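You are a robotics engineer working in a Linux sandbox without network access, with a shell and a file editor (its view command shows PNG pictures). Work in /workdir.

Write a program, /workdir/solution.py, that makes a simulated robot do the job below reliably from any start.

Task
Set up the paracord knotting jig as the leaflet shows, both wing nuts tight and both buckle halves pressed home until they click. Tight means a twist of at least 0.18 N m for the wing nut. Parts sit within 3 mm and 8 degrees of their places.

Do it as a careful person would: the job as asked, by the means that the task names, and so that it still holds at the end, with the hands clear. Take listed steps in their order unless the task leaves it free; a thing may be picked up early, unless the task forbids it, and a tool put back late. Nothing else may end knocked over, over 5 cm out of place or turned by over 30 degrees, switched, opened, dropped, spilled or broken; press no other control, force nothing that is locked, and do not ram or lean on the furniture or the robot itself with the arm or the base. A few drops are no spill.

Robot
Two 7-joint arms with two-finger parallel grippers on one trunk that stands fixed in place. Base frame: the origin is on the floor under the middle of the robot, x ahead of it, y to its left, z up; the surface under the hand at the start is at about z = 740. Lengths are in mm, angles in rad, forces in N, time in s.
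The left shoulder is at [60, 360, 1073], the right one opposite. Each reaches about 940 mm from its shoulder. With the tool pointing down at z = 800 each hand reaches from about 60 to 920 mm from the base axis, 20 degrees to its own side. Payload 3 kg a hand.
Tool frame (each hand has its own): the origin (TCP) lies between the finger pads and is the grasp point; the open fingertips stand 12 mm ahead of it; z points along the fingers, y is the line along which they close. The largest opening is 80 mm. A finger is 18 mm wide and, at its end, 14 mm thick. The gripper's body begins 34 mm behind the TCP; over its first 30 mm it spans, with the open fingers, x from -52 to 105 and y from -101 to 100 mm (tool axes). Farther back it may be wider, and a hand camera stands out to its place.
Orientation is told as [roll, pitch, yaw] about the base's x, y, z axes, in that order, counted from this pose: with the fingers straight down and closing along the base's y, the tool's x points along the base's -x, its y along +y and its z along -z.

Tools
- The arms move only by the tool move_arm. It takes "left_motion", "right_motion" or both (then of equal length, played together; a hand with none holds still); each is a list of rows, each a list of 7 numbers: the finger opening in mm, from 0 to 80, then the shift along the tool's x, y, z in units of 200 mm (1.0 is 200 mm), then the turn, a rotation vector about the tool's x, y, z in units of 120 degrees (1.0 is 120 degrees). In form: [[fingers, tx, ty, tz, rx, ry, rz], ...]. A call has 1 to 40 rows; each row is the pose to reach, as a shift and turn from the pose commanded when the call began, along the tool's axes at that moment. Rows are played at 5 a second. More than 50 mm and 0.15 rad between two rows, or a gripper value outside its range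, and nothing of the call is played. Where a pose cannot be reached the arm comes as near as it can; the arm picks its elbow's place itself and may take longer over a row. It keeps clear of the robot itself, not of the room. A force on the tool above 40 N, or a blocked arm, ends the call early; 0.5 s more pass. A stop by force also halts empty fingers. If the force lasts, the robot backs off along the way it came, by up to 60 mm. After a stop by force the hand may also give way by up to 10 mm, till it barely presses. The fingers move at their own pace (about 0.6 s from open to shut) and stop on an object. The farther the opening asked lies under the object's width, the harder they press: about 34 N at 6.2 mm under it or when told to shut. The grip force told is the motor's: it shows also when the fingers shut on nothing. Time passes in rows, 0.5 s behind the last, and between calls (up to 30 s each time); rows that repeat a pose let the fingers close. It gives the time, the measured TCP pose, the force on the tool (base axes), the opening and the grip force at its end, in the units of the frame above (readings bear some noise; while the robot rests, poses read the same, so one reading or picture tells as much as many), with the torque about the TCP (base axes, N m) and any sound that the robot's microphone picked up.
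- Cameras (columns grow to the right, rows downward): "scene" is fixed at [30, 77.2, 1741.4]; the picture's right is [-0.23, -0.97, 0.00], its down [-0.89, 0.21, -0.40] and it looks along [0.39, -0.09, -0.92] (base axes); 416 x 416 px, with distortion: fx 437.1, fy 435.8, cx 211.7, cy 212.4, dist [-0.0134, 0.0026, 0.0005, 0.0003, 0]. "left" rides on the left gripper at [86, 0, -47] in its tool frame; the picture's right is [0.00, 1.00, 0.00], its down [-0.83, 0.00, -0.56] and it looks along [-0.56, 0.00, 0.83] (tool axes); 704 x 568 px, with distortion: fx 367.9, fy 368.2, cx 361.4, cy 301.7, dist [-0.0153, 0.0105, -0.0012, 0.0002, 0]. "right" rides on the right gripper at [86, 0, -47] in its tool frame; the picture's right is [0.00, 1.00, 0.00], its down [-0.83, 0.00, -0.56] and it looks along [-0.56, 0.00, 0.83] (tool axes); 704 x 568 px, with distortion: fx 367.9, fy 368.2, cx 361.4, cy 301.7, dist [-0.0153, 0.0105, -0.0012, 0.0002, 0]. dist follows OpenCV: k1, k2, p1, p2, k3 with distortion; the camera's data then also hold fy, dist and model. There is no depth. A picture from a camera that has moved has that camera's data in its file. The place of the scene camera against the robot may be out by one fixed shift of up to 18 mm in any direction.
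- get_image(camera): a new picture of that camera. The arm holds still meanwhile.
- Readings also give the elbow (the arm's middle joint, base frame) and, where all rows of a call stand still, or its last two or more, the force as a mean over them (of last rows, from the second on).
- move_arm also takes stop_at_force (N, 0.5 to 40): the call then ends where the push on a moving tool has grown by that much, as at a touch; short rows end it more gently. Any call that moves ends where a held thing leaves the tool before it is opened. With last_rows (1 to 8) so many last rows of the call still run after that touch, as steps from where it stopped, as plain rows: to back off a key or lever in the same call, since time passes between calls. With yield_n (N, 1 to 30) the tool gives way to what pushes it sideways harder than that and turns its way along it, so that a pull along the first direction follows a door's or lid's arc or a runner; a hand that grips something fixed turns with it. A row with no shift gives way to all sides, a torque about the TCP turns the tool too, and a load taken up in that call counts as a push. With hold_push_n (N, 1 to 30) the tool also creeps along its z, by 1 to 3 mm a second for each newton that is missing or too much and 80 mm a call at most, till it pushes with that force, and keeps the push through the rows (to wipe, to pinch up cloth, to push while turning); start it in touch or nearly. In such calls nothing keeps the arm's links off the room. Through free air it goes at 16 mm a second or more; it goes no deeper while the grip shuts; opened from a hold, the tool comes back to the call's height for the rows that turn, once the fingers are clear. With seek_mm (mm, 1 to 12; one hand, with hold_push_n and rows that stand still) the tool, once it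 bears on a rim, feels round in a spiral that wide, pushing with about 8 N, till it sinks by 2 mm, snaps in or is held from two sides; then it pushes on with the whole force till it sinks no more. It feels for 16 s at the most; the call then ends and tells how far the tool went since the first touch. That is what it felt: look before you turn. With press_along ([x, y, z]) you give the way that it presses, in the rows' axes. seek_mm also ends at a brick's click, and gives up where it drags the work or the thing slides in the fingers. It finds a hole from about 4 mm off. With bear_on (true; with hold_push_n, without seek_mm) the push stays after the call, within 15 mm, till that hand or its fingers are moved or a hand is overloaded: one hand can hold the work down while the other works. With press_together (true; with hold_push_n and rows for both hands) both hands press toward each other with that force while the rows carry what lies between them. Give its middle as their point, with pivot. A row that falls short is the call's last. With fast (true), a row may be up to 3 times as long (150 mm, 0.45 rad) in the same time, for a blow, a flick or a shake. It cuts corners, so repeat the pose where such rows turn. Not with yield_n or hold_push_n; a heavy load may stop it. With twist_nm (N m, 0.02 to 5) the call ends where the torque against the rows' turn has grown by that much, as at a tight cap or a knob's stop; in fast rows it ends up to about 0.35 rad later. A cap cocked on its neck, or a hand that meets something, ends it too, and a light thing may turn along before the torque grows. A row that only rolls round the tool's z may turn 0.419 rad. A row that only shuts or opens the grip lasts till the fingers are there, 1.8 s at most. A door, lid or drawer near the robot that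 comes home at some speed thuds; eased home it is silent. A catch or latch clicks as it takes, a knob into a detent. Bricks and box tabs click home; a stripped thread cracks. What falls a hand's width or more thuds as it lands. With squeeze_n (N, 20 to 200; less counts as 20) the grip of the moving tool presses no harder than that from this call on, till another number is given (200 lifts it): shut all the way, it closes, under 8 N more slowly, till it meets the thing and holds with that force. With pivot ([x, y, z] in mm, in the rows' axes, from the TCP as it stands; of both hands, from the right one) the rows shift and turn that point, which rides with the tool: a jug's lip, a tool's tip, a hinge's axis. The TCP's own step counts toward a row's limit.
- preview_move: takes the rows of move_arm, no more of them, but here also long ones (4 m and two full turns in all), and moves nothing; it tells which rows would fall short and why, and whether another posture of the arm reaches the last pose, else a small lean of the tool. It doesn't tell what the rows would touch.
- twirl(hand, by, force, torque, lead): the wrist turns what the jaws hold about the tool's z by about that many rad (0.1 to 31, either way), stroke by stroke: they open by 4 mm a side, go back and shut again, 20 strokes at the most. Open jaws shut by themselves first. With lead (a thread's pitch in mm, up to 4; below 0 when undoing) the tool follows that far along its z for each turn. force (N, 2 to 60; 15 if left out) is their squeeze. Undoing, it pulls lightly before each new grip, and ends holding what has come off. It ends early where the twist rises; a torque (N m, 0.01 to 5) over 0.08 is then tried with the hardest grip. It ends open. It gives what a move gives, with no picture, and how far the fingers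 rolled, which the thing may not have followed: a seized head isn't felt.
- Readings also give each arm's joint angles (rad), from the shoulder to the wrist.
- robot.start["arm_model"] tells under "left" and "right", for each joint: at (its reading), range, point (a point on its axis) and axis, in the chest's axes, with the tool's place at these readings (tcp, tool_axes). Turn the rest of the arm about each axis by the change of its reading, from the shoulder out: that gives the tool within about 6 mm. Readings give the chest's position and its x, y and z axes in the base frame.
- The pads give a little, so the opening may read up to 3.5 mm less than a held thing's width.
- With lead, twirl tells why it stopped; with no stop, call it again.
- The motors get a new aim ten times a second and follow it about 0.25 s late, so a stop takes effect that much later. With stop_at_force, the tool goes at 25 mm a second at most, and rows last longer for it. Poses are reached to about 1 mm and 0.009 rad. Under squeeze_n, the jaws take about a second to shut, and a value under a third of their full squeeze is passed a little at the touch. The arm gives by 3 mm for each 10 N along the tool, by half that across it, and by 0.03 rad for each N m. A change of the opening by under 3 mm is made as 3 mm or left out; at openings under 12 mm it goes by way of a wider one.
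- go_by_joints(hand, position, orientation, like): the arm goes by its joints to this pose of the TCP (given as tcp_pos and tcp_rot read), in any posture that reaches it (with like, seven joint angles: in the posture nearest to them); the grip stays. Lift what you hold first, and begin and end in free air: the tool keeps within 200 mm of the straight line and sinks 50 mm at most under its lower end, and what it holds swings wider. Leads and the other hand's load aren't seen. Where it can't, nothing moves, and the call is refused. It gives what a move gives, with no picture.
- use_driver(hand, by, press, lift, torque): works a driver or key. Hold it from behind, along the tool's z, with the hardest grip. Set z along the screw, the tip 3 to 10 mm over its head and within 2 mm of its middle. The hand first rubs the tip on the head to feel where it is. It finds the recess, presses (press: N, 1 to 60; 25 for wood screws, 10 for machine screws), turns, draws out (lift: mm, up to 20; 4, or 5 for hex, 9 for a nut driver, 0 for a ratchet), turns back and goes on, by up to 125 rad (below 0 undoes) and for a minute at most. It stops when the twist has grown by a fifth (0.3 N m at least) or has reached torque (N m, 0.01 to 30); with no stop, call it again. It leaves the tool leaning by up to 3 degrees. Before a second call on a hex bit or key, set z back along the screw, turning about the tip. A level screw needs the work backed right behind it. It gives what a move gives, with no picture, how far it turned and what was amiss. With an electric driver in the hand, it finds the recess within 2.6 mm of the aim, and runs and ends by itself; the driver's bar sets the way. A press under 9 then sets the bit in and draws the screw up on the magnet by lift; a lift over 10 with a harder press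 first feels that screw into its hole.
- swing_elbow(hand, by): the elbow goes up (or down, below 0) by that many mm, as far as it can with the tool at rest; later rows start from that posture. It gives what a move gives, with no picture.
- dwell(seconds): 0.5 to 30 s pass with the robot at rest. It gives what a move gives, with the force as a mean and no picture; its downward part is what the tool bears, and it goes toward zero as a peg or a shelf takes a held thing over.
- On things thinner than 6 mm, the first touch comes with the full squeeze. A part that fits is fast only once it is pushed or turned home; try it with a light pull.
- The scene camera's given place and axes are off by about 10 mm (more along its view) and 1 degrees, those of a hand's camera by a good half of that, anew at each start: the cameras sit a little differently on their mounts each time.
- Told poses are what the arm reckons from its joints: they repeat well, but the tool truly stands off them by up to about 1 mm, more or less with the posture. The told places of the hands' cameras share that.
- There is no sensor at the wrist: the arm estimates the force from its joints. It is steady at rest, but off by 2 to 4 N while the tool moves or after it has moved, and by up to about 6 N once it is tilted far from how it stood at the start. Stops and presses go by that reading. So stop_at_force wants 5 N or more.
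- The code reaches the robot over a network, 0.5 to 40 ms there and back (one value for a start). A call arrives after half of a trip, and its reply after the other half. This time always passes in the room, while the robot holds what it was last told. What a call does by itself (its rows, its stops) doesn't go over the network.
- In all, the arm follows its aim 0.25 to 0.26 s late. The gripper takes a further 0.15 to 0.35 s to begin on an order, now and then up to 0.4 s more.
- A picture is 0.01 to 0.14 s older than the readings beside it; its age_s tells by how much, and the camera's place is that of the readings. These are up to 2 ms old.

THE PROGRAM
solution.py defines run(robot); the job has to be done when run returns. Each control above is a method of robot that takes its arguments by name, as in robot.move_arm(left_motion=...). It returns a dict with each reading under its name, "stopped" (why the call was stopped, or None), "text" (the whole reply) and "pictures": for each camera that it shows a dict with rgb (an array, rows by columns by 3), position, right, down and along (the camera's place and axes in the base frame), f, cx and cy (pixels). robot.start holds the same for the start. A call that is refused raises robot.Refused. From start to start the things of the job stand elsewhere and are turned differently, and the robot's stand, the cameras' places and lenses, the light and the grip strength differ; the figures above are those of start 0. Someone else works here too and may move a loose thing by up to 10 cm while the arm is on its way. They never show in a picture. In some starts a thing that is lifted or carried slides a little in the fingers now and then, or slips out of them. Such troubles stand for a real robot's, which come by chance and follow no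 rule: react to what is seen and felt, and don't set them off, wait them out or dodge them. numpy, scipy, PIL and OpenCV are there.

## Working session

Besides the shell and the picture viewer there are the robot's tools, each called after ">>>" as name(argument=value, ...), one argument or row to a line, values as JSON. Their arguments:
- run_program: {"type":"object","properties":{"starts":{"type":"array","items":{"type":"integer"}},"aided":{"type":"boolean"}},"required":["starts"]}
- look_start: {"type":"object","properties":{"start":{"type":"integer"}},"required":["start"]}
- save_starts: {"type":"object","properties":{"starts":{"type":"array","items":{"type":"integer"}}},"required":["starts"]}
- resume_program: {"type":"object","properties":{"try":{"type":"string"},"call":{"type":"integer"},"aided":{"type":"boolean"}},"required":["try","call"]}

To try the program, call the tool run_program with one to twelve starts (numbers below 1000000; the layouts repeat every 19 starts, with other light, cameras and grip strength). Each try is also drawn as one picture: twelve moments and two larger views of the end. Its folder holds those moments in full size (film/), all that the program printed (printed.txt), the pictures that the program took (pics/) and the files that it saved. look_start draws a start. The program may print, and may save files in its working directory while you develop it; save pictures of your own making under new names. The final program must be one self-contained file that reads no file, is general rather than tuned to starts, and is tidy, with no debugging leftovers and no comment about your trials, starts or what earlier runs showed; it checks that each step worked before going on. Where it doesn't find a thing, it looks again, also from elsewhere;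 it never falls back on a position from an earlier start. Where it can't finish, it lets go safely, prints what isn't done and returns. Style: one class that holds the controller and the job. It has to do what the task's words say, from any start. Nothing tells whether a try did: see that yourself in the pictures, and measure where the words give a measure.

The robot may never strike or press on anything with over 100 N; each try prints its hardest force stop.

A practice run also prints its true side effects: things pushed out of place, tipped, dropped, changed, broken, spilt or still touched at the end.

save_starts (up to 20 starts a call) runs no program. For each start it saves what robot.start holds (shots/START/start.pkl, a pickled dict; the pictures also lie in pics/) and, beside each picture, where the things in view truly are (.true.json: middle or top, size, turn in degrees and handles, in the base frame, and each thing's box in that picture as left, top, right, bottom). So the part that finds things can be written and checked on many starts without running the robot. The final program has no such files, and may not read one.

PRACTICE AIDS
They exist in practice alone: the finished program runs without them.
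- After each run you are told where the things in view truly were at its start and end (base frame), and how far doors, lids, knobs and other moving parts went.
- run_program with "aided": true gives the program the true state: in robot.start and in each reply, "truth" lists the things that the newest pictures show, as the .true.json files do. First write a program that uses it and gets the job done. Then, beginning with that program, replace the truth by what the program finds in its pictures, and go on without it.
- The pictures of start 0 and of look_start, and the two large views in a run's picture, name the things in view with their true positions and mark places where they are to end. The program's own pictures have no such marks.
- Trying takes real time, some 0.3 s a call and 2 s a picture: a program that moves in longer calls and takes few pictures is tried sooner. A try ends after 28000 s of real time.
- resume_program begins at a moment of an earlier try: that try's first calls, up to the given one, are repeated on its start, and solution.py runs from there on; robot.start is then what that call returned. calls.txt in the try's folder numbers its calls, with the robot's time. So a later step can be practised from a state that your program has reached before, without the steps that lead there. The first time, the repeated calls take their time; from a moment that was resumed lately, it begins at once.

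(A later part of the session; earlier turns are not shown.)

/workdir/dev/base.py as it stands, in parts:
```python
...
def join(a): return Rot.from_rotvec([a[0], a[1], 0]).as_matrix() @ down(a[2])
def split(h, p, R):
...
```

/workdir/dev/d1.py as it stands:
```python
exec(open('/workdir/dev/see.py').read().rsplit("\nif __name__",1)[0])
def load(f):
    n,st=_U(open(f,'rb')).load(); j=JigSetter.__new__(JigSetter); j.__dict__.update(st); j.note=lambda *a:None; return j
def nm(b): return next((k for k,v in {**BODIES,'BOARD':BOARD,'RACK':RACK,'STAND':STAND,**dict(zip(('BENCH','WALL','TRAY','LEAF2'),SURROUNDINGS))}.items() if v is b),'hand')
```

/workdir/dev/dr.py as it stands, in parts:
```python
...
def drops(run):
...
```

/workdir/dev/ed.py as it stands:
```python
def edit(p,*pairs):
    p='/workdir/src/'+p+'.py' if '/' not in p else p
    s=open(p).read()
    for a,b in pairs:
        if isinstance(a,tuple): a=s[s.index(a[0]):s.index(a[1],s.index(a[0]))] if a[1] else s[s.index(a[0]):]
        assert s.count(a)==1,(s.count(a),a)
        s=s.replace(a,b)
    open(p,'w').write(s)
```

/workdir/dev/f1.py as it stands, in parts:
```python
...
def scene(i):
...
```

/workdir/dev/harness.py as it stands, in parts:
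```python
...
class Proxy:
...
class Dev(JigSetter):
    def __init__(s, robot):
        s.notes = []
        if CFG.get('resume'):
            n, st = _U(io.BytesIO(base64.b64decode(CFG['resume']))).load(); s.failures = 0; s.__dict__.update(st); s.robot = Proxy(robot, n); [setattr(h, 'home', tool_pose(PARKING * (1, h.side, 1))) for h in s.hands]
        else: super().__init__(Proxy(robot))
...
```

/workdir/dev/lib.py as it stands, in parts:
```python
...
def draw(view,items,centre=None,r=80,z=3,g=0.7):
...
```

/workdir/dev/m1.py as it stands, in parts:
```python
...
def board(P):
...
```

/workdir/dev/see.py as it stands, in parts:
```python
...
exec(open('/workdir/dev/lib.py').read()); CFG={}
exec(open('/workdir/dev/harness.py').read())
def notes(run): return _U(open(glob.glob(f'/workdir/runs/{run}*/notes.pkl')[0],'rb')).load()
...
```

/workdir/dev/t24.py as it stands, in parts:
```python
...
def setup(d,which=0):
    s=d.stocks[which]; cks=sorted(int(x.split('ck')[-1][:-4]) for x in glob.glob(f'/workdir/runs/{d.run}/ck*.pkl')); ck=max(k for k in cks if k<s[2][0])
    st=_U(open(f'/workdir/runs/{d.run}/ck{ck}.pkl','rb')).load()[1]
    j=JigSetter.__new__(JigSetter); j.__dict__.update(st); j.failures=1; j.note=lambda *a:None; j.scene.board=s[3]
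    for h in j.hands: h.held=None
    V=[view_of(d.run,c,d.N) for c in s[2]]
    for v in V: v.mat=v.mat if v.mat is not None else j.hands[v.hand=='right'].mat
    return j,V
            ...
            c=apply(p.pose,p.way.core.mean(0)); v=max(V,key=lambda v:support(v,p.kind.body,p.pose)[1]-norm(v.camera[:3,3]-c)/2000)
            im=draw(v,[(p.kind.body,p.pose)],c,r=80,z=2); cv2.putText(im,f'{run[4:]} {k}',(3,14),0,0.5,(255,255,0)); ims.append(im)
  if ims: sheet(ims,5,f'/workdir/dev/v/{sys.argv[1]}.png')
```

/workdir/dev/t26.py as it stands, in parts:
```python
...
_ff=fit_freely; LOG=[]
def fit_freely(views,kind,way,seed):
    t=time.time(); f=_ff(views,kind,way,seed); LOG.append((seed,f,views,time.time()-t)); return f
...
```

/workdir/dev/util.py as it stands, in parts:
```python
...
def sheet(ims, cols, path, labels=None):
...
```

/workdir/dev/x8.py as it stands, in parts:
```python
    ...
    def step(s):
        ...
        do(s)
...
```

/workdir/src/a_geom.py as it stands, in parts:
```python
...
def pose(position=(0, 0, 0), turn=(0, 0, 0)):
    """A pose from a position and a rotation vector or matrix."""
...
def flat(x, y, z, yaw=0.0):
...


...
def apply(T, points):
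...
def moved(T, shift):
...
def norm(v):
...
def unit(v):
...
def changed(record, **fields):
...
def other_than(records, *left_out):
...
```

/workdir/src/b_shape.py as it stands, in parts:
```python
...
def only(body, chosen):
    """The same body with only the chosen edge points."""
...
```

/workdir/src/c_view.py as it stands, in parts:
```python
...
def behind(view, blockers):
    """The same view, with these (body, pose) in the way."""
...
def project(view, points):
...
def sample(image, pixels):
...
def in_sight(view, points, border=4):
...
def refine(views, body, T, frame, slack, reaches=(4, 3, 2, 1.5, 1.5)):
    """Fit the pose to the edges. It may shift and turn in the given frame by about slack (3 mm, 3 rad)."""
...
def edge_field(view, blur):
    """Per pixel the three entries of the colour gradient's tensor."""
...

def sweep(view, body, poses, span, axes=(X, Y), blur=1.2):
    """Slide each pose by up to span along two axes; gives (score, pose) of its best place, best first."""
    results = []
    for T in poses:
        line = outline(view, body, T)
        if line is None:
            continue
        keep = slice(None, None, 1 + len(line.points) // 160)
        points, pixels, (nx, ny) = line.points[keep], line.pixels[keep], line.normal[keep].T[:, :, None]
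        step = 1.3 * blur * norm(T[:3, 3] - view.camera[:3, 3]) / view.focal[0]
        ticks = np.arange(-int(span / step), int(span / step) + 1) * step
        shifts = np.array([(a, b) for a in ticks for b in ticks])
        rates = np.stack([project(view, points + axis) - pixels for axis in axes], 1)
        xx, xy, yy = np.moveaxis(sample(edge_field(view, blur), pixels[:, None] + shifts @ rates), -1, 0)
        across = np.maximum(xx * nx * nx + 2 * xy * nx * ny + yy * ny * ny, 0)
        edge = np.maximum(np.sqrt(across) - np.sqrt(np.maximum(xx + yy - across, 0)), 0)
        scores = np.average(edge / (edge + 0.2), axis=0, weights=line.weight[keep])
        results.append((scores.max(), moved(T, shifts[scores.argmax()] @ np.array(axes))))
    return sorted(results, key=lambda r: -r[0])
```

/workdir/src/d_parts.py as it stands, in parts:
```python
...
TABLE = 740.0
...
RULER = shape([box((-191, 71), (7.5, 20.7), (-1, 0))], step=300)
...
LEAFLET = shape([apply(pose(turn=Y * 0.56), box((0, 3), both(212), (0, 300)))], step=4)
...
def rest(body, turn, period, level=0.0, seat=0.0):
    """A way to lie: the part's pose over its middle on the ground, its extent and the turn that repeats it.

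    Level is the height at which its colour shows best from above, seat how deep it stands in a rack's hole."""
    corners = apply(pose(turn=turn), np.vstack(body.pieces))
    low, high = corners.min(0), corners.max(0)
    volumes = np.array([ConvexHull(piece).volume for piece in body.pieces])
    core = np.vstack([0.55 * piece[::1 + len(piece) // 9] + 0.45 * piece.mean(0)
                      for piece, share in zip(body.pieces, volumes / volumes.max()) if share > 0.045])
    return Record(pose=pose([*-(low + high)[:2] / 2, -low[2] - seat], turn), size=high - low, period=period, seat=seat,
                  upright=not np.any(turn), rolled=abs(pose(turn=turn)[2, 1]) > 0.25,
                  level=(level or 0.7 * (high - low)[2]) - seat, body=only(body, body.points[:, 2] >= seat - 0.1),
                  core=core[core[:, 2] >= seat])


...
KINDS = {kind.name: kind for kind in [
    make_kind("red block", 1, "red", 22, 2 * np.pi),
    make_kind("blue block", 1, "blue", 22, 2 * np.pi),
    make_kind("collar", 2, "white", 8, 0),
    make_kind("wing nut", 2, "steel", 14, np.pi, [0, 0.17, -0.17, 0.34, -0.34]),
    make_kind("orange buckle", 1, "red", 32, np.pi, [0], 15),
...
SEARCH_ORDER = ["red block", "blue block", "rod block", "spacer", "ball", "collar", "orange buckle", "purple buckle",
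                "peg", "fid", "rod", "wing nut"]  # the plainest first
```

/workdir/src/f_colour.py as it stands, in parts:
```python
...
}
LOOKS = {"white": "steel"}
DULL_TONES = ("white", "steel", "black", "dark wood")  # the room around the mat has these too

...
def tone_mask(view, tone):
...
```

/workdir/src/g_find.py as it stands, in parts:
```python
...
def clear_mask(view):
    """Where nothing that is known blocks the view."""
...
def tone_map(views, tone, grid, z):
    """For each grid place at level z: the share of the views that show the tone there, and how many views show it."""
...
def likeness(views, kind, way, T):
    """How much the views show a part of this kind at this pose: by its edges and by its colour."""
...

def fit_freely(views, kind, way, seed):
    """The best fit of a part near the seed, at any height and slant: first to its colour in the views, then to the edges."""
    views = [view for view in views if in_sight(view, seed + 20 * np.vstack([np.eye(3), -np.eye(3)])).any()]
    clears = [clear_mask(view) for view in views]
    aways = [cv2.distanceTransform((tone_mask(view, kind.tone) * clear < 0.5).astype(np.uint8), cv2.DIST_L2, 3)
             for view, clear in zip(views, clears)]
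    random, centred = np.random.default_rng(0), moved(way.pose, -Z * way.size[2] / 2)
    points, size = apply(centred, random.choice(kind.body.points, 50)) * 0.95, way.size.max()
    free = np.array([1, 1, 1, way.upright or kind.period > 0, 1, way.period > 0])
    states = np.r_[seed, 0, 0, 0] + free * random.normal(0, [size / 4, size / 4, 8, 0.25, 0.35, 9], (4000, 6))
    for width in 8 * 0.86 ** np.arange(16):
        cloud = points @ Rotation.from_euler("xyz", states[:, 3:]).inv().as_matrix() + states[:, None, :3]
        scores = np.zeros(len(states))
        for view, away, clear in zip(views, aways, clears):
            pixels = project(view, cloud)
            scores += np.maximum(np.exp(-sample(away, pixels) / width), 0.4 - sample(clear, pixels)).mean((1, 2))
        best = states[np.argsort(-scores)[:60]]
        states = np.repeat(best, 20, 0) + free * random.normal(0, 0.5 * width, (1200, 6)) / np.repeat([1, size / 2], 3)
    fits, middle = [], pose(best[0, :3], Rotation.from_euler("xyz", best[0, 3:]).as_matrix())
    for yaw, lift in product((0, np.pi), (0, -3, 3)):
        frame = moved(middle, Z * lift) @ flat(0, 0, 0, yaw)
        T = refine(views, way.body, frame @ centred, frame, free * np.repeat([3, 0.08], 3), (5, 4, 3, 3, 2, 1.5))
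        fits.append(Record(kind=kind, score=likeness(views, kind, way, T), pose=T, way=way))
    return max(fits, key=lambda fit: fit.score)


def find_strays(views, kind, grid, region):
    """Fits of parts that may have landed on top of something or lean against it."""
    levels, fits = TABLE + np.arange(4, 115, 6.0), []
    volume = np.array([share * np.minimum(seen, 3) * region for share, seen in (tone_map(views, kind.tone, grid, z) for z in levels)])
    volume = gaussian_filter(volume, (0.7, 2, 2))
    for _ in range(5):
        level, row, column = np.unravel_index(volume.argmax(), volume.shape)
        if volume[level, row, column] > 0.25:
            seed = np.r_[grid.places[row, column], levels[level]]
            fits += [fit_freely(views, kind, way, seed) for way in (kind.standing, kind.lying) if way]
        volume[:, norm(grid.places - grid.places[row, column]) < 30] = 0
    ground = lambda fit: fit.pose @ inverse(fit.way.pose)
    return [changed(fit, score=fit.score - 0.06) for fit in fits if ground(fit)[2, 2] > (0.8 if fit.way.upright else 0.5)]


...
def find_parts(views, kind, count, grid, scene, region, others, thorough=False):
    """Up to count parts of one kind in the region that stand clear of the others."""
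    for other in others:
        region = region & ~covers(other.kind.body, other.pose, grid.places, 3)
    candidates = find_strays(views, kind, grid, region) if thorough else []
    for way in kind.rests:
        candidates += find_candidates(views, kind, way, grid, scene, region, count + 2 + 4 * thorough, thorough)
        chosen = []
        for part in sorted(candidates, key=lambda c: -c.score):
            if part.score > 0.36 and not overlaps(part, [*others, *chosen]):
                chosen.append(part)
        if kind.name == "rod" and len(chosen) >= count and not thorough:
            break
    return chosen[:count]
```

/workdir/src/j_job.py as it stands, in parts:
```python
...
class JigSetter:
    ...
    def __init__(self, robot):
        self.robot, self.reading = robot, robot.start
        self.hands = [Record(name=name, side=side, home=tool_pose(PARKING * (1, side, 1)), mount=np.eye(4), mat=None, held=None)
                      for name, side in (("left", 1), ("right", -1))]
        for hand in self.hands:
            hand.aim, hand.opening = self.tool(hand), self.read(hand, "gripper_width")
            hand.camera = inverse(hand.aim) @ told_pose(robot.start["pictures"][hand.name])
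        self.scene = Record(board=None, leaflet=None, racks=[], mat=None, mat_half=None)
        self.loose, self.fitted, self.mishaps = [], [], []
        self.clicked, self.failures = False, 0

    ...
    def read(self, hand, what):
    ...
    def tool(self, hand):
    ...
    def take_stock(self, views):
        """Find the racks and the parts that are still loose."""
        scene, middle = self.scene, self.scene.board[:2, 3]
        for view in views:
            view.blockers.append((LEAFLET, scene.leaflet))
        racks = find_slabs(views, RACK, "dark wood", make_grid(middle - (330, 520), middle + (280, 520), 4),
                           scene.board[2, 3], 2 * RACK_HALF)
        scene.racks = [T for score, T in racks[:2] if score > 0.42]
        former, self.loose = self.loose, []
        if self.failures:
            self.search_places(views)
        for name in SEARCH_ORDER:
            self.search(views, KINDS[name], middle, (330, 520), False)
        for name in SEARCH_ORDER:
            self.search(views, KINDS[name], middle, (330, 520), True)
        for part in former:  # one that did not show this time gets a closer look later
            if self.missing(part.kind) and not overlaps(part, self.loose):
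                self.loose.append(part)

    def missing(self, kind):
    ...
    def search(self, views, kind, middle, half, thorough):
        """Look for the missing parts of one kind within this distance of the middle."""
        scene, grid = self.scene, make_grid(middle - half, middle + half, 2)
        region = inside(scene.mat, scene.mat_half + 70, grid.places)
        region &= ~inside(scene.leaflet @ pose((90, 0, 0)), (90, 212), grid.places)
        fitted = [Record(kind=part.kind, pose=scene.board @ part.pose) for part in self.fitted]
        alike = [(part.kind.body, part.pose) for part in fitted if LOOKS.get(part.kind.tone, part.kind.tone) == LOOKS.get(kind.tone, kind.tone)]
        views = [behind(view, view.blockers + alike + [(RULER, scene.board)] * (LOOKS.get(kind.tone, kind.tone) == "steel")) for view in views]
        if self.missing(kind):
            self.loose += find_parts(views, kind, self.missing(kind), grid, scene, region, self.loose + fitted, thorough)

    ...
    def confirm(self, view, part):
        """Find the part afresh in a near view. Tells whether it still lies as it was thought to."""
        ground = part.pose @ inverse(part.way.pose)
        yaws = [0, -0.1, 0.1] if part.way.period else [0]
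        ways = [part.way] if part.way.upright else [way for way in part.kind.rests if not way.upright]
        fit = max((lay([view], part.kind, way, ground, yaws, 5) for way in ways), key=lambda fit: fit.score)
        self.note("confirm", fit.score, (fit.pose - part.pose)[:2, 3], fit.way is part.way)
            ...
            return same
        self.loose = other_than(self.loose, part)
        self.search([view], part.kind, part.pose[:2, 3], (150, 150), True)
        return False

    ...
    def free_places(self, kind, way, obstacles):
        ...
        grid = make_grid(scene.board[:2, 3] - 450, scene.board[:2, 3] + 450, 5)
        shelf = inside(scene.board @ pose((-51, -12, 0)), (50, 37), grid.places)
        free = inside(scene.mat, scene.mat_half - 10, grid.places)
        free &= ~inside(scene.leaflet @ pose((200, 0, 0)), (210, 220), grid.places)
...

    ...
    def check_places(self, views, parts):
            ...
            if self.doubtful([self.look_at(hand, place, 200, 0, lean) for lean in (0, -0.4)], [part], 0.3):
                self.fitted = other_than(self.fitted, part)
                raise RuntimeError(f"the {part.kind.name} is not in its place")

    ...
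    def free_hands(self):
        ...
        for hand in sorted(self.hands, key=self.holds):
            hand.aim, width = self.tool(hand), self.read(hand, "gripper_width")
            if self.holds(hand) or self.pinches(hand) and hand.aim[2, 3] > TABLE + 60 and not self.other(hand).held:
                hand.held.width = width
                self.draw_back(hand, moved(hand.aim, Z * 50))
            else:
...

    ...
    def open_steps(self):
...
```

View /workdir/dev/v/a.png

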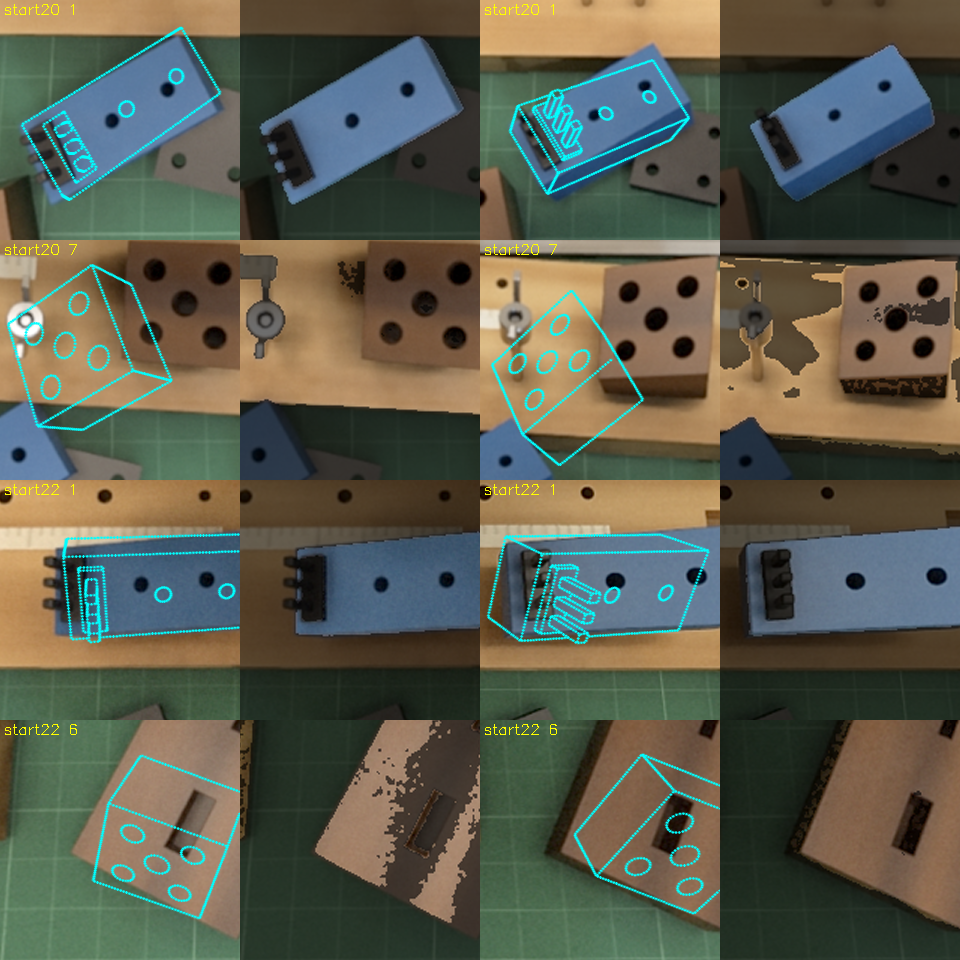

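```bash
cd /workdir; export OMP_NUM_THREADS=1 OPENBLAS_NUM_THREADS=1; cat > /tmp/e4.py <<'E'
exec(open('/workdir/dev/ed.py').read())
edit('c_view',
('''def sweep(view, body, poses, span, axes=(X, Y), blur=1.2):''','''def edge_response(view, pixels, normals, blur):
    """How clearly an edge runs through each pixel at right angles to its normal, from 0 to 1."""
    xx, xy, yy = np.moveaxis(sample(edge_field(view, blur), pixels), -1, 0)
    nx, ny = np.moveaxis(normals, -1, 0)
    across = np.maximum(xx * nx * nx + 2 * xy * nx * ny + yy * ny * ny, 0)
    edge = np.maximum(np.sqrt(across) - np.sqrt(np.maximum(xx + yy - across, 0)), 0)
    return edge / (edge + 0.2)


def glance(view, body, rotations, positions, blur):
    """A quick measure of support for many poses at once."""
    sight = unit(((view.camera[:3, 3] - positions)[:, None] @ rotations) - body.points)
    first, second = (body.first * sight).sum(2), (body.second * sight).sum(2)
    weight = np.where((first > 0) != (second > 0), 1, (np.minimum(first, second) > 0.12) * np.maximum(body.mark, 0.4 * body.crease))
    pixels, ahead = (project(view, points @ rotations.transpose(0, 2, 1) + positions[:, None])
                     for points in (body.points, body.points + body.along))
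    edges = edge_response(view, pixels, unit(ahead - pixels)[..., ::-1] * [1, -1], blur)
    edges = np.where(sample(clear_mask(view), pixels)[..., 0] > 0.5, edges, 0.1)
    return (edges * weight).sum(1) / (weight.sum(1) + 2)


def sweep(view, body, poses, span, axes=(X, Y), blur=1.2):'''),
(('''        points, pixels, (nx, ny) = line''','''        step = 1.3'''),'''        points, pixels = line.points[keep], line.pixels[keep]
'''),
(('''        xx, xy, yy = np.moveaxis(sample(edge_field(view, blur), pixels[:, None]''','''        results.append((scores.max()'''),
'''        edges = edge_response(view, pixels[:, None] + shifts @ rates, line.normal[keep, None], blur)
        scores = np.average(edges, axis=0, weights=line.weight[keep])
'''))
edit('d_parts',
(('''    core = np.vstack([0.55''','''    return Record(pose=pose([*-(low'''),
'''    bulky = [piece for piece, share in zip(body.pieces, volumes / volumes.max()) if share > 0.045]
    core, skin = (np.vstack([scale * piece[::1 + len(piece) // 9] + (1 - scale) * piece.mean(0) for piece in bulky])
                  for scale in (0.55, 0.92))
'''),
('''core=core[core[:, 2] >= seat])''','''core=core[core[:, 2] >= seat], skin=skin)'''))
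edit('g_find',
(('''def fit_freely(''','''def find_strays('''),'''def fit_freely(views, kind, way, seed):
    """The best fit of a part near the seed, at any height and slant. A swarm of poses closes in on its colour and edges."""
    near = seed + 20 * np.vstack([np.eye(3), -np.eye(3)])
    views = sorted(views, key=lambda view: -in_sight(view, near).mean() / norm(view.camera[:3, 3] - seed))[:4]
    aways = [cv2.distanceTransform((tone_mask(view, kind.tone) * clear_mask(view) < 0.5).astype(np.uint8), cv2.DIST_L2, 3)
             for view in views]
    random, centred, size = np.random.default_rng(0), moved(way.pose, -Z * way.size[2] / 2), way.size.max()
    sketch = only(kind.body, random.choice(len(kind.body.points), SK, replace=False))
    free = np.array([1, 1, 1, way.upright or kind.period > 0, 1, way.period > 0])
    states = np.r_[seed, 0, 0, 0] + free * random.normal(0, [size / 4, size / 4, 10, 0.2, 0.3, 9], (N0, 6))
    for width in 8 * DEC ** np.arange(IT):
        frames = Rotation.from_euler("xyz", states[:, 3:]).as_matrix()
        rotations, positions = frames @ centred[:3, :3], frames @ centred[:3, 3] + states[:, :3]
        cloud = way.skin @ rotations.transpose(0, 2, 1) + positions[:, None]
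        scores = np.minimum(cloud[..., 2].min(1) - TABLE, 0) / 10
        for view, away in zip(views, aways):
            pixels = project(view, cloud)
            colour = np.maximum(np.exp(-sample(away, pixels) / max(width, 2)), 0.4 - sample(clear_mask(view), pixels)).mean((1, 2))
            scores += colour * (CW + glance(view, sketch, rotations, positions, max(round(BL * width), 1.2)))
        best = states[np.argsort(-scores)[:KEEP]]
        states = np.vstack([best, np.repeat(best, REP, 0) + free * random.normal(0, SIG * width, (KEEP * REP, 6)) / np.repeat([1, size / 2], 3)])
    fits, middle = [], pose(best[0, :3], Rotation.from_euler("xyz", best[0, 3:]).as_matrix())
    for yaw in (0, np.pi):
        frame = middle @ flat(0, 0, 0, yaw)
        T = refine(views, way.body, frame @ centred, frame, free * np.repeat([3, 0.08], 3), (5, 4, 3, 3, 2, 1.5))
        fits.append(Record(kind=kind, score=likeness(views, kind, way, T), pose=T, way=way))
    return max(fits, key=lambda fit: fit.score)


SK, N0, DEC, IT, CW, BL, KEEP, REP, SIG = 120, 5000, 0.86, 16, 0.3, 0.6, 60, 15, 0.5


'''))
E
python /tmp/e4.py; cat > dev/t27.py <<'E'
"""t27.py [param=value..] : free fit success over cases and seeds"""
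exec(open('/workdir/dev/t24.py').read().split("\nif __name__")[0])
import os
CASES=[('20',1,'blue block',(426,83,765)),('20',0,'red block',None),('22',1,'blue block',(590,-120,800)),('20',7,'rod block',(512,-13,777)),('22',6,'rod block',(610,-223,771)),('20',3,'collar',(500,124,764)),('22',10,'peg',None),('20',9,'rod',None),('22',11,'fid',None),('20',15,'fid',None)]
D={}; C=[]
for run,k,name,p in CASES:
    d=D.setdefault(run,drops('036_start'+run))[k]; j,V=setup(d); kind=KINDS[name]
    for v in V: v.blockers.append((LEAFLET,j.scene.leaflet))
    fitted=[Record(kind=q.kind,pose=j.scene.board@q.pose) for q in j.fitted]
    look=lambda k:LOOKS.get(k.tone,k.tone)
    V=[behind(v,v.blockers+[(q.kind.body,q.pose) for q in fitted if look(q.kind)==look(kind)]+[(RULER,j.scene.board)]*(look(kind)=='steel')) for v in V]
    if p is None: p=d.true['centre'] if d.true else {11:(653,-60,775),15:(600,80,770)}[k]
    C.append((run,k,kind,V,np.array(p,float),d))
if __name__=='__main__':
  base={k:globals()[k] for k in 'SK N0 DEC IT CW BL KEEP REP SIG'.split()}
  for a in sys.argv[1:]:
    globals().update(base); exec(a); t=time.time(); out=[]; rng=np.random.default_rng(1)
    for run,k,kind,V,p,d in C[:8]:
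        S=[fit_freely(V,kind,kind.standing,p+rng.normal(0,[8,8,8])).score for _ in range(4)]
        out.append(f"{kind.name[:3]}{k}:"+','.join(f'{s*100:.0f}' for s in S))
    print(a,' '.join(out),round((time.time()-t)/32,1),flush=True)
E
python dev/t27.py "pass" "CW=0.1" &
python dev/t27.py "BL=0.4" "KEEP=150;REP=6"; wait
```

```text
pass blu1:59,59,59,59 red0:84,84,84,84 blu1:66,66,66,66 rod7:64,65,65,65 rod6:66,66,66,66 col3:50,50,50,50 peg10:66,66,66,66 rod9:62,59,59,62 3.4
BL=0.4 blu1:59,59,59,59 red0:84,84,84,84 blu1:66,66,66,66 rod7:65,65,65,65 rod6:66,66,66,66 col3:50,50,51,50 peg10:66,66,66,66 rod9:62,62,62,62 3.4
CW=0.1 blu1:59,59,59,59 red0:84,84,84,84 blu1:66,66,66,66 rod7:65,65,65,65 rod6:66,66,66,66 col3:50,51,49,51 peg10:66,66,66,66 rod9:60,59,62,62 3.6
KEEP=150;REP=6 blu1:59,59,59,59 red0:84,84,84,84 blu1:66,66,66,66 rod7:65,65,64,65 rod6:66,66,66,66 col3:50,50,50,51 peg10:66,66,66,66 rod9:62,60,62,62 4.4
```

```bash
cd /workdir; export OMP_NUM_THREADS=1 OPENBLAS_NUM_THREADS=1; sed -i 's/p+rng.normal(0,\[8,8,8\])/p+rng.normal(0,[18,18,12])/' dev/t27.py
python dev/t27.py "BL=0.5" "BL=0.5;N0=3000;IT=12;DEC=0.82;KEEP=50;REP=12;SK=100" &
python dev/t27.py "BL=0.5;N0=3000;IT=14;DEC=0.84;KEEP=40;REP=12;SK=80" "BL=0.5;N0=3000;IT=14;DEC=0.84;KEEP=40;REP=12;SK=80;SIG=0.8"; wait
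```

```text
BL=0.5;N0=3000;IT=14;DEC=0.84;KEEP=40;REP=12;SK=80 blu1:59,59,59,59 red0:84,84,84,84 blu1:66,66,66,66 rod7:71,64,65,65 rod6:66,66,66,66 col3:45,45,45,45 peg10:66,66,66,66 rod9:62,61,62,62 2.1
BL=0.5;N0=3000;IT=14;DEC=0.84;KEEP=40;REP=12;SK=80;SIG=0.8 blu1:59,59,59,59 red0:84,84,84,84 blu1:66,66,66,66 rod7:71,65,65,65 rod6:66,66,66,66 col3:46,55,45,43 peg10:66,66,66,66 rod9:62,60,62,61 1.7
BL=0.5 blu1:59,59,59,59 red0:84,84,84,84 blu1:66,66,66,66 rod7:71,65,65,65 rod6:66,66,66,66 col3:50,49,51,51 peg10:66,66,66,66 rod9:62,62,59,62 4.9
BL=0.5;N0=3000;IT=12;DEC=0.82;KEEP=50;REP=12;SK=100 blu1:59,59,59,59 red0:84,84,84,84 blu1:66,66,66,66 rod7:71,65,65,64 rod6:66,66,66,66 col3:51,51,52,50 peg10:65,66,66,66 rod9:62,60,62,62 1.9
```

```bash
cd /workdir; export OMP_NUM_THREADS=1 OPENBLAS_NUM_THREADS=1; cat > /tmp/e5.py <<'E'
exec(open('/workdir/dev/ed.py').read())
edit('g_find',
('''SK, N0, DEC, IT, CW, BL, KEEP, REP, SIG = 120, 5000, 0.86, 16, 0.3, 0.6, 60, 15, 0.5


''',''),
('''len(kind.body.points), SK, replace''','''len(kind.body.points), 100, replace'''),
('''9], (N0, 6))''','''9], (3000, 6))'''),
('''8 * DEC ** np.arange(IT)''','''8 * 0.83 ** np.arange(13)'''),
('''(CW + glance(view, sketch, rotations, positions, max(round(BL * width), 1.2)))''','''(0.3 + glance(view, sketch, rotations, positions, max(round(width / 2), 1.2)))'''),
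(('''        best = states[np.argsort(-scores)[:KEEP]]''','''    fits, middle = [], pose(best'''),
'''        best = states[np.argsort(-scores)[:50]]
        scatter = free * random.normal(0, 0.6 * width, (600, 6)) / np.repeat([1, size / 2], 3)
        states = np.vstack([best, np.repeat(best, 12, 0) + scatter])
'''),
(('''def find_strays(''','''    ground = lambda fit'''),
'''def find_strays(views, kind, grid, region, last_seen):
    """Fits of parts that may have landed on top of something or lean against it."""
    levels, seeds = TABLE + np.arange(4, 115, 6.0), [np.r_[place[:2], min(place[2], TABLE + 35)] for place in last_seen]
    maps = (tone_map(views, kind.tone, grid, z) for z in levels)
    volume = gaussian_filter([share * np.minimum(seen, 3) * region for share, seen in maps], (0.7, 2, 2))
    for _ in range(5):
        level, row, column = np.unravel_index(volume.argmax(), volume.shape)
        if volume[level, row, column] > 0.25:
            seeds.append(np.r_[grid.places[row, column], levels[level]])
        volume[:, norm(grid.places - grid.places[row, column]) < 30] = 0
    fits = [fit_freely(views, kind, way, seed) for seed in seeds for way in (kind.standing, kind.lying) if way]
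'''),
('''find_strays(views, kind, grid, region) if''','''find_strays(views, kind, grid, region, scene.last_seen) if'''))
edit('j_job',
('''racks=[], mat=None, mat_half=None)''','''racks=[], mat=None, mat_half=None, last_seen=[])'''),
('''        for name in SEARCH_ORDER:
            self.search(views, KINDS[name], middle, (330, 520), True)
''','''        wanted = [step.kind.name for step in self.open_steps()[:1] if self.failures]
        self.loose = [part for part in self.loose if part.score > 0.56 or part.kind.name not in wanted]
        for name in SEARCH_ORDER:
            self.search(views, KINDS[name], middle, (330, 520), True)
'''),
('''            hand.aim, width = self.tool(hand), self.read(hand, "gripper_width")
''','''            hand.aim, width = self.tool(hand), self.read(hand, "gripper_width")
            if hand.held:
                self.scene.last_seen = [apply(hand.aim @ hand.held.pose, hand.held.way.core.mean(0))]
'''),
('''                self.fitted = other_than(self.fitted, part)
                raise RuntimeError(f"the {part.kind.name} is not''','''                self.fitted, self.scene.last_seen = other_than(self.fitted, part), [place]
                raise RuntimeError(f"the {part.kind.name} is not'''),
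('''        self.loose = other_than(self.loose, part)
        self.search([view]''','''        self.loose, self.scene.last_seen = other_than(self.loose, part), [apply(part.pose, part.way.core.mean(0))]
        self.search([view]'''),
('''(50, 37), grid.places)
''','''(50, 37), grid.places) & (way.size[2] < 60)
'''),
(('''        alike = [(part.kind.body''','''        if self.missing(kind):
            self.loose += find_parts'''),
'''        alike = [(part.kind.body, part.pose) for part in fitted if part.kind.tone == kind.tone or {part.kind.tone, kind.tone} <= PALE_TONES]
        views = [behind(view, view.blockers + alike + [(RULER, scene.board)] * (kind.tone in PALE_TONES)) for view in views]
'''))
edit('f_colour',('''LOOKS = {"white": "steel"}
''','''PALE_TONES = {"white", "steel"}  # they look alike, and like the ruler on the board
'''))
edit('/workdir/dev/t24.py',("j.scene.board=s[3]","j.scene.board=s[3]; j.scene.last_seen=[d.at]"))
E
python /tmp/e5.py; sed -i "s/look=lambda k:LOOKS.get(k.tone,k.tone)/look=lambda k:{'white':'steel'}.get(k.tone,k.tone)/" dev/t27.py; python - <<'E'
s=open('dev/harness.py').read()
s=s.replace("s.robot = Proxy(robot, n); ","s.robot = Proxy(robot, n); vars(s.scene).setdefault('last_seen', []); ")
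open('dev/harness.py','w').write(s)
E
python dev/dr.py 036_start20 036_start22 036_start33 036_start36 | sed 's/  */ /g' | cut -c1-110
```

```text
start20 0 93 red block [503. 307. 822.] ([500.0, 281.0, 806.0], -92.0, 6) ok 
start20 1 156 blue block [500. 67. 850.] ([426.0, 83.0, 771.0], 119.0, 9) SKIP ['the blue block was not found'
start20 2 230 collar [702. 462. 910.] None ok 
start20 3 294 collar [501. 62. 843.] ([500.0, 124.0, 764.0], -169.0, 180) SKIP ['the collar was not found']
start20 4 441 wing nut [350. -34. 790.] None ok 
start20 5 591 orange buckle [326. -15. 798.] None ok 
start20 6 669 purple buckle [ 363. -147. 779.] None SKIP ['no clear way for the left hand']
start20 7 783 rod block [516. -15. 839.] ([512.0, -13.0, 777.0], 83.0, 21) SKIP ['the rod block was not found'
start20 8 859 ball [374. -76. 803.] ([386.0, -66.0, 754.0], 49.0, 27) SKIP 
start20 9 903 rod [532. 386. 931.] ([529.0, 401.0, 799.0], -92.0, 21) SKIP 
start20 10 1034 rod [435. 220. 901.] ([398.0, 219.0, 745.0], 140.0, 90) SKIP 
start20 11 1081 rod [374. -56. 834.] None SKIP 
start20 12 1198 peg [511. 356. 936.] ([499.0, 405.0, 780.0], 47.0, 0) SKIP ['the fingers met something on the 
start20 13 1338 peg [450. 445. 896.] ([433.0, 474.0, 760.0], 179.0, 0) ok 
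start20 14 1403 peg [375. 3. 816.] ([362.0, -18.0, 747.0], 127.0, 89) ok 
start20 15 1479 fid [561. 72. 820.] None SKIP ['the fid was not found']
start22 0 89 red block [467. 45. 831.] ([490.0, 41.0, 763.0], -172.0, 0) ok 
start22 1 155 blue block [ 587. -142. 828.] ([587.0, -116.0, 813.0], 91.0, 13) SKIP ['the blue block was not f
start22 2 235 collar [588. 101. 819.] ([588.0, 100.0, 790.0], 132.0, 0) ok 
start22 3 297 collar [ 588. -147. 872.] ([581.0, -123.0, 821.0], -94.0, 13) SKIP ['the collar was not found']
start22 4 369 wing nut [ 492. -193. 847.] None ok 
start22 5 614 orange buckle [ 431. -385. 844.] None ok 
start22 6 766 rod block [ 610. -225. 792.] ([610.0, -223.0, 771.0], 0.0, 15) SKIP ['the rod block was not foun
start22 7 964 rod [459. 14. 870.] ([440.0, -14.0, 745.0], -35.0, 90) SKIP 
start22 8 1203 peg [646. -80. 858.] ([618.0, -61.0, 767.0], -128.0, 89) ok 
start22 9 1264 peg [648. -26. 821.] ([647.0, -25.0, 766.0], -142.0, 0) ok 
start22 10 1331 peg [648. 31. 808.] ([642.0, 26.0, 774.0], 127.0, 21) SKIP ['the peg was not found']
start22 11 1472 fid [ 648. -135. 841.] None SKIP ['the fid cannot be reached']
start33 0 92 red block [362. 220. 880.] ([358.0, 213.0, 763.0], -100.0, 0) SKIP ['the left hand did not get th
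start33 1 249 collar [ 564. -180. 821.] ([564.0, -181.0, 764.0], -45.0, 0) ok 
start33 2 321 collar [572. 68. 821.] ([572.0, 67.0, 764.0], 44.0, 0) ok 
start33 3 392 wing nut [367. 55. 846.] None ok ['the fingers met something on the way to the wing nu']
start36 0 87 red block [452. 189. 882.] ([457.0, 166.0, 783.0], -52.0, 0) SKIP ['its place cannot be reached']
start36 1 162 blue block [488. -44. 852.] ([488.0, -20.0, 784.0], 89.0, 0) ok 
start36 2 227 collar [456. 144. 828.] ([435.0, 109.0, 744.0], -12.0, 0) SKIP ['the fingers met something on th
start36 3 308 collar [476. -30. 872.] ([72.0, -151.0, 50.0], -122.0, 180) SKIP ['dropped on purpose']
start36 4 389 wing nut [ 383. -143. 771.] None ok 
start36 5 573 wing nut [403. -88. 800.] None ok 
start36 6 794 purple buckle [ 416. -208. 868.] None ok 
start36 7 868 rod block [ 501. -126. 814.] ([500.0, -128.0, 778.0], -95.0, 0) ok 
start36 8 930 ball [ 501. -126. 826.] ([502.0, -127.0, 795.0], -36.0, 30) ok 
start36 9 994 rod [ 515. -112. 862.] ([517.0, -113.0, 809.0], -58.0, 0) ok 
start36 10 1057 rod [535. 324. 984.] ([489.0, 345.0, 765.0], -116.0, 90) ok 
start36 11 1118 rod [426. 139. 895.] ([284.0, 217.0, 745.0], -11.0, 90) ok 
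start36 12 1242 spacer [ 502. -127. 896.] ([502.0, -126.0, 849.0], -4.0, 0) ok 
start36 13 1309 peg [550. 15. 808.] ([551.0, 15.0, 766.0], 74.0, 0) SKIP ['the left hand did not get there: st
start36 14 1405 peg [556. 71. 791.] ([555.0, 70.0, 766.0], 54.0, 0) ok 
start36 15 1466 peg [520. 176. 897.] ([483.0, 221.0, 780.0], -14.0, 0) ok 
start36 16 1529 peg [566. 180. 848.] ([570.0, 177.0, 780.0], -143.0, 0) ok 
start36 17 1596 fid [ 571. -195. 892.] None SKIP ['the fid cannot be reached']
```

```bash
cd /workdir; export OMP_NUM_THREADS=1 OPENBLAS_NUM_THREADS=1; (timeout 570 python dev/t24.py A 20:0,1,3,7,9,10,12,15 36:0 > /tmp/A.txt 2>&1 & timeout 570 python dev/t24.py B 22:1,3,6,8,10,11 36:10,13,17 > /tmp/B.txt 2>&1; wait); cat /tmp/A.txt /tmp/B.txt | sed 's/  */ /g; s/\.0,/,/g; s/\. / /g' | cut -c1-260
```

```text
start20 0 red block ([500, 281, 806.0], 6) -> ['red block 0.78 [501 281 806.] tilt 6 U'] | red [503 283.] cost 2.4 fit 82
start20 1 blue block ([426, 83, 771.0], 9) -> ['blue block 0.57 [426 84 770.] tilt 9 U'] | its place cannot be reached 97
start20 3 collar ([500, 124, 764.0], 180) -> [] ['collar'] | the collar was not found 50
start20 7 rod block ([512, -13, 777.0], 21) -> ['fid 0.59 [ 481 -166 780.] tilt 0 U', 'rod block 0.59 [512 -13 777.] tilt 21 U'] | rod [516 -18.] cost 3.1 fit 40
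start20 9 rod ([529, 401, 799.0], 21) -> ['rod 0.48 [642 -81 745.] tilt 90 L'] | rod [532 434.] cost 1.8 fit 77
start20 10 rod ([398, 219, 745.0], 90) -> ['peg 0.55 [425 180 747.] tilt 90 L', 'rod 0.40 [399 220 745.] tilt 90 L'] | rod [533 434.] cost 4.9 fit 66
start20 12 peg ([499, 405, 780.0], 0) -> ['peg 0.65 [500 405 781.] tilt 0 U', 'peg 0.57 [417 -24 882.] tilt 23 U'] | peg [414 -31.] cost 2.5 fit 53
start20 15 fid None -> ['fid 0.58 [592 71 773.] tilt 104 L'] | fid [631 70.] cost 1.5 carry 23
start36 0 red block ([457, 166, 783.0], 0) -> ['red block 0.73 [457 166 784.] tilt 0 U'] | red [457 166.] cost 4.3 fit 68
start22 1 blue block ([587, -116, 813.0], 13) -> ['blue block 0.60 [ 587 -116 812.] tilt 13 U'] | blu [ 588 -121.] cost 1.0 fit 78
start22 3 collar ([581, -123, 821.0], 13) -> ['collar 0.72 [ 581 -123 820.] tilt 13 U'] | col [ 581 -124.] cost 0.8 fit 61
start22 6 rod block ([610, -223, 771.0], 15) -> ['rod block 0.60 [ 610 -223 770.] tilt 15 U'] | rod [ 610 -228.] cost 2.1 fit 34
start22 8 peg ([618, -61, 767.0], 89) -> ['fid 0.72 [ 698 -422 785.] tilt 0 U', 'peg 0.39 [ 532 -121 761.] tilt 0 U'] | peg [467 297.] cost 2.5 fit 44
start22 10 peg ([642, 26, 774.0], 21) -> ['peg 0.60 [642 26 774.] tilt 22 U'] | peg [648 31.] cost 5.5 fit 60
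start22 11 fid None -> ['fid 0.60 [ 648 -104 779.] tilt 59 L'] | there is no place to put the fid down 56
start36 10 rod ([489, 345, 765.0], 90) -> ['rod 0.44 [663 240 746.] tilt 90 L', 'rod 0.42 [489 343 766.] tilt 90 L'] | rod [481 282.] cost 1.3 fit 72
start36 13 peg ([551, 15, 766.0], 0) -> [] ['peg'] | peg [484 398.] cost 3.9 fit 46
start36 17 fid None -> ['fid 0.45 [ 573 -142 744.] tilt 90 L'] | the fid cannot be reached 39
```

```bash
cd /workdir; export OMP_NUM_THREADS=1 OPENBLAS_NUM_THREADS=1; cat > dev/t28.py <<'E'
"""t28.py run:k:tone:x,y,z ... two best views with tone mask"""
exec(open('/workdir/dev/t24.py').read().split("\nif __name__")[0])
ims=[]; D={}
for a in sys.argv[1:]:
    run,k,tone,p=a.split(':'); run='036_start'+run if len(run)<4 else run; p=np.array(eval(p),float)
    d=D.setdefault(run,drops(run))[int(k)]; j,V=setup(d)
    pts=p+np.array([(i,j,0) for i in(-20,0,20) for j in (-20,0,20)])
    for v in sorted(V,key=lambda v:-in_sight(v,pts).mean()+norm(v.camera[:3,3]-p)/2000)[:2]:
        v.blockers.append((LEAFLET,j.scene.leaflet))
        im=draw(v,[],p,r=80,z=1.25); cv2.putText(im,f'{run[4:]} {k}',(3,14),0,0.5,(255,255,0)); ims.append(im)
        w=changed(v,image=v.image*(0.25+0.75*(tone_mask(v,tone)*clear_mask(v))[...,None])); ims.append(draw(w,[],p,r=80,z=1.25))
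sheet(ims,4,'/workdir/dev/v/a.png')
E
python dev/t28.py 20:3:white:500,124,764 20:9:steel:620,-81,745 36:10:steel:663,240,746 22:8:yellow:618,-61,767 20:10:steel:398,219,745
```

```text
(no output)
```

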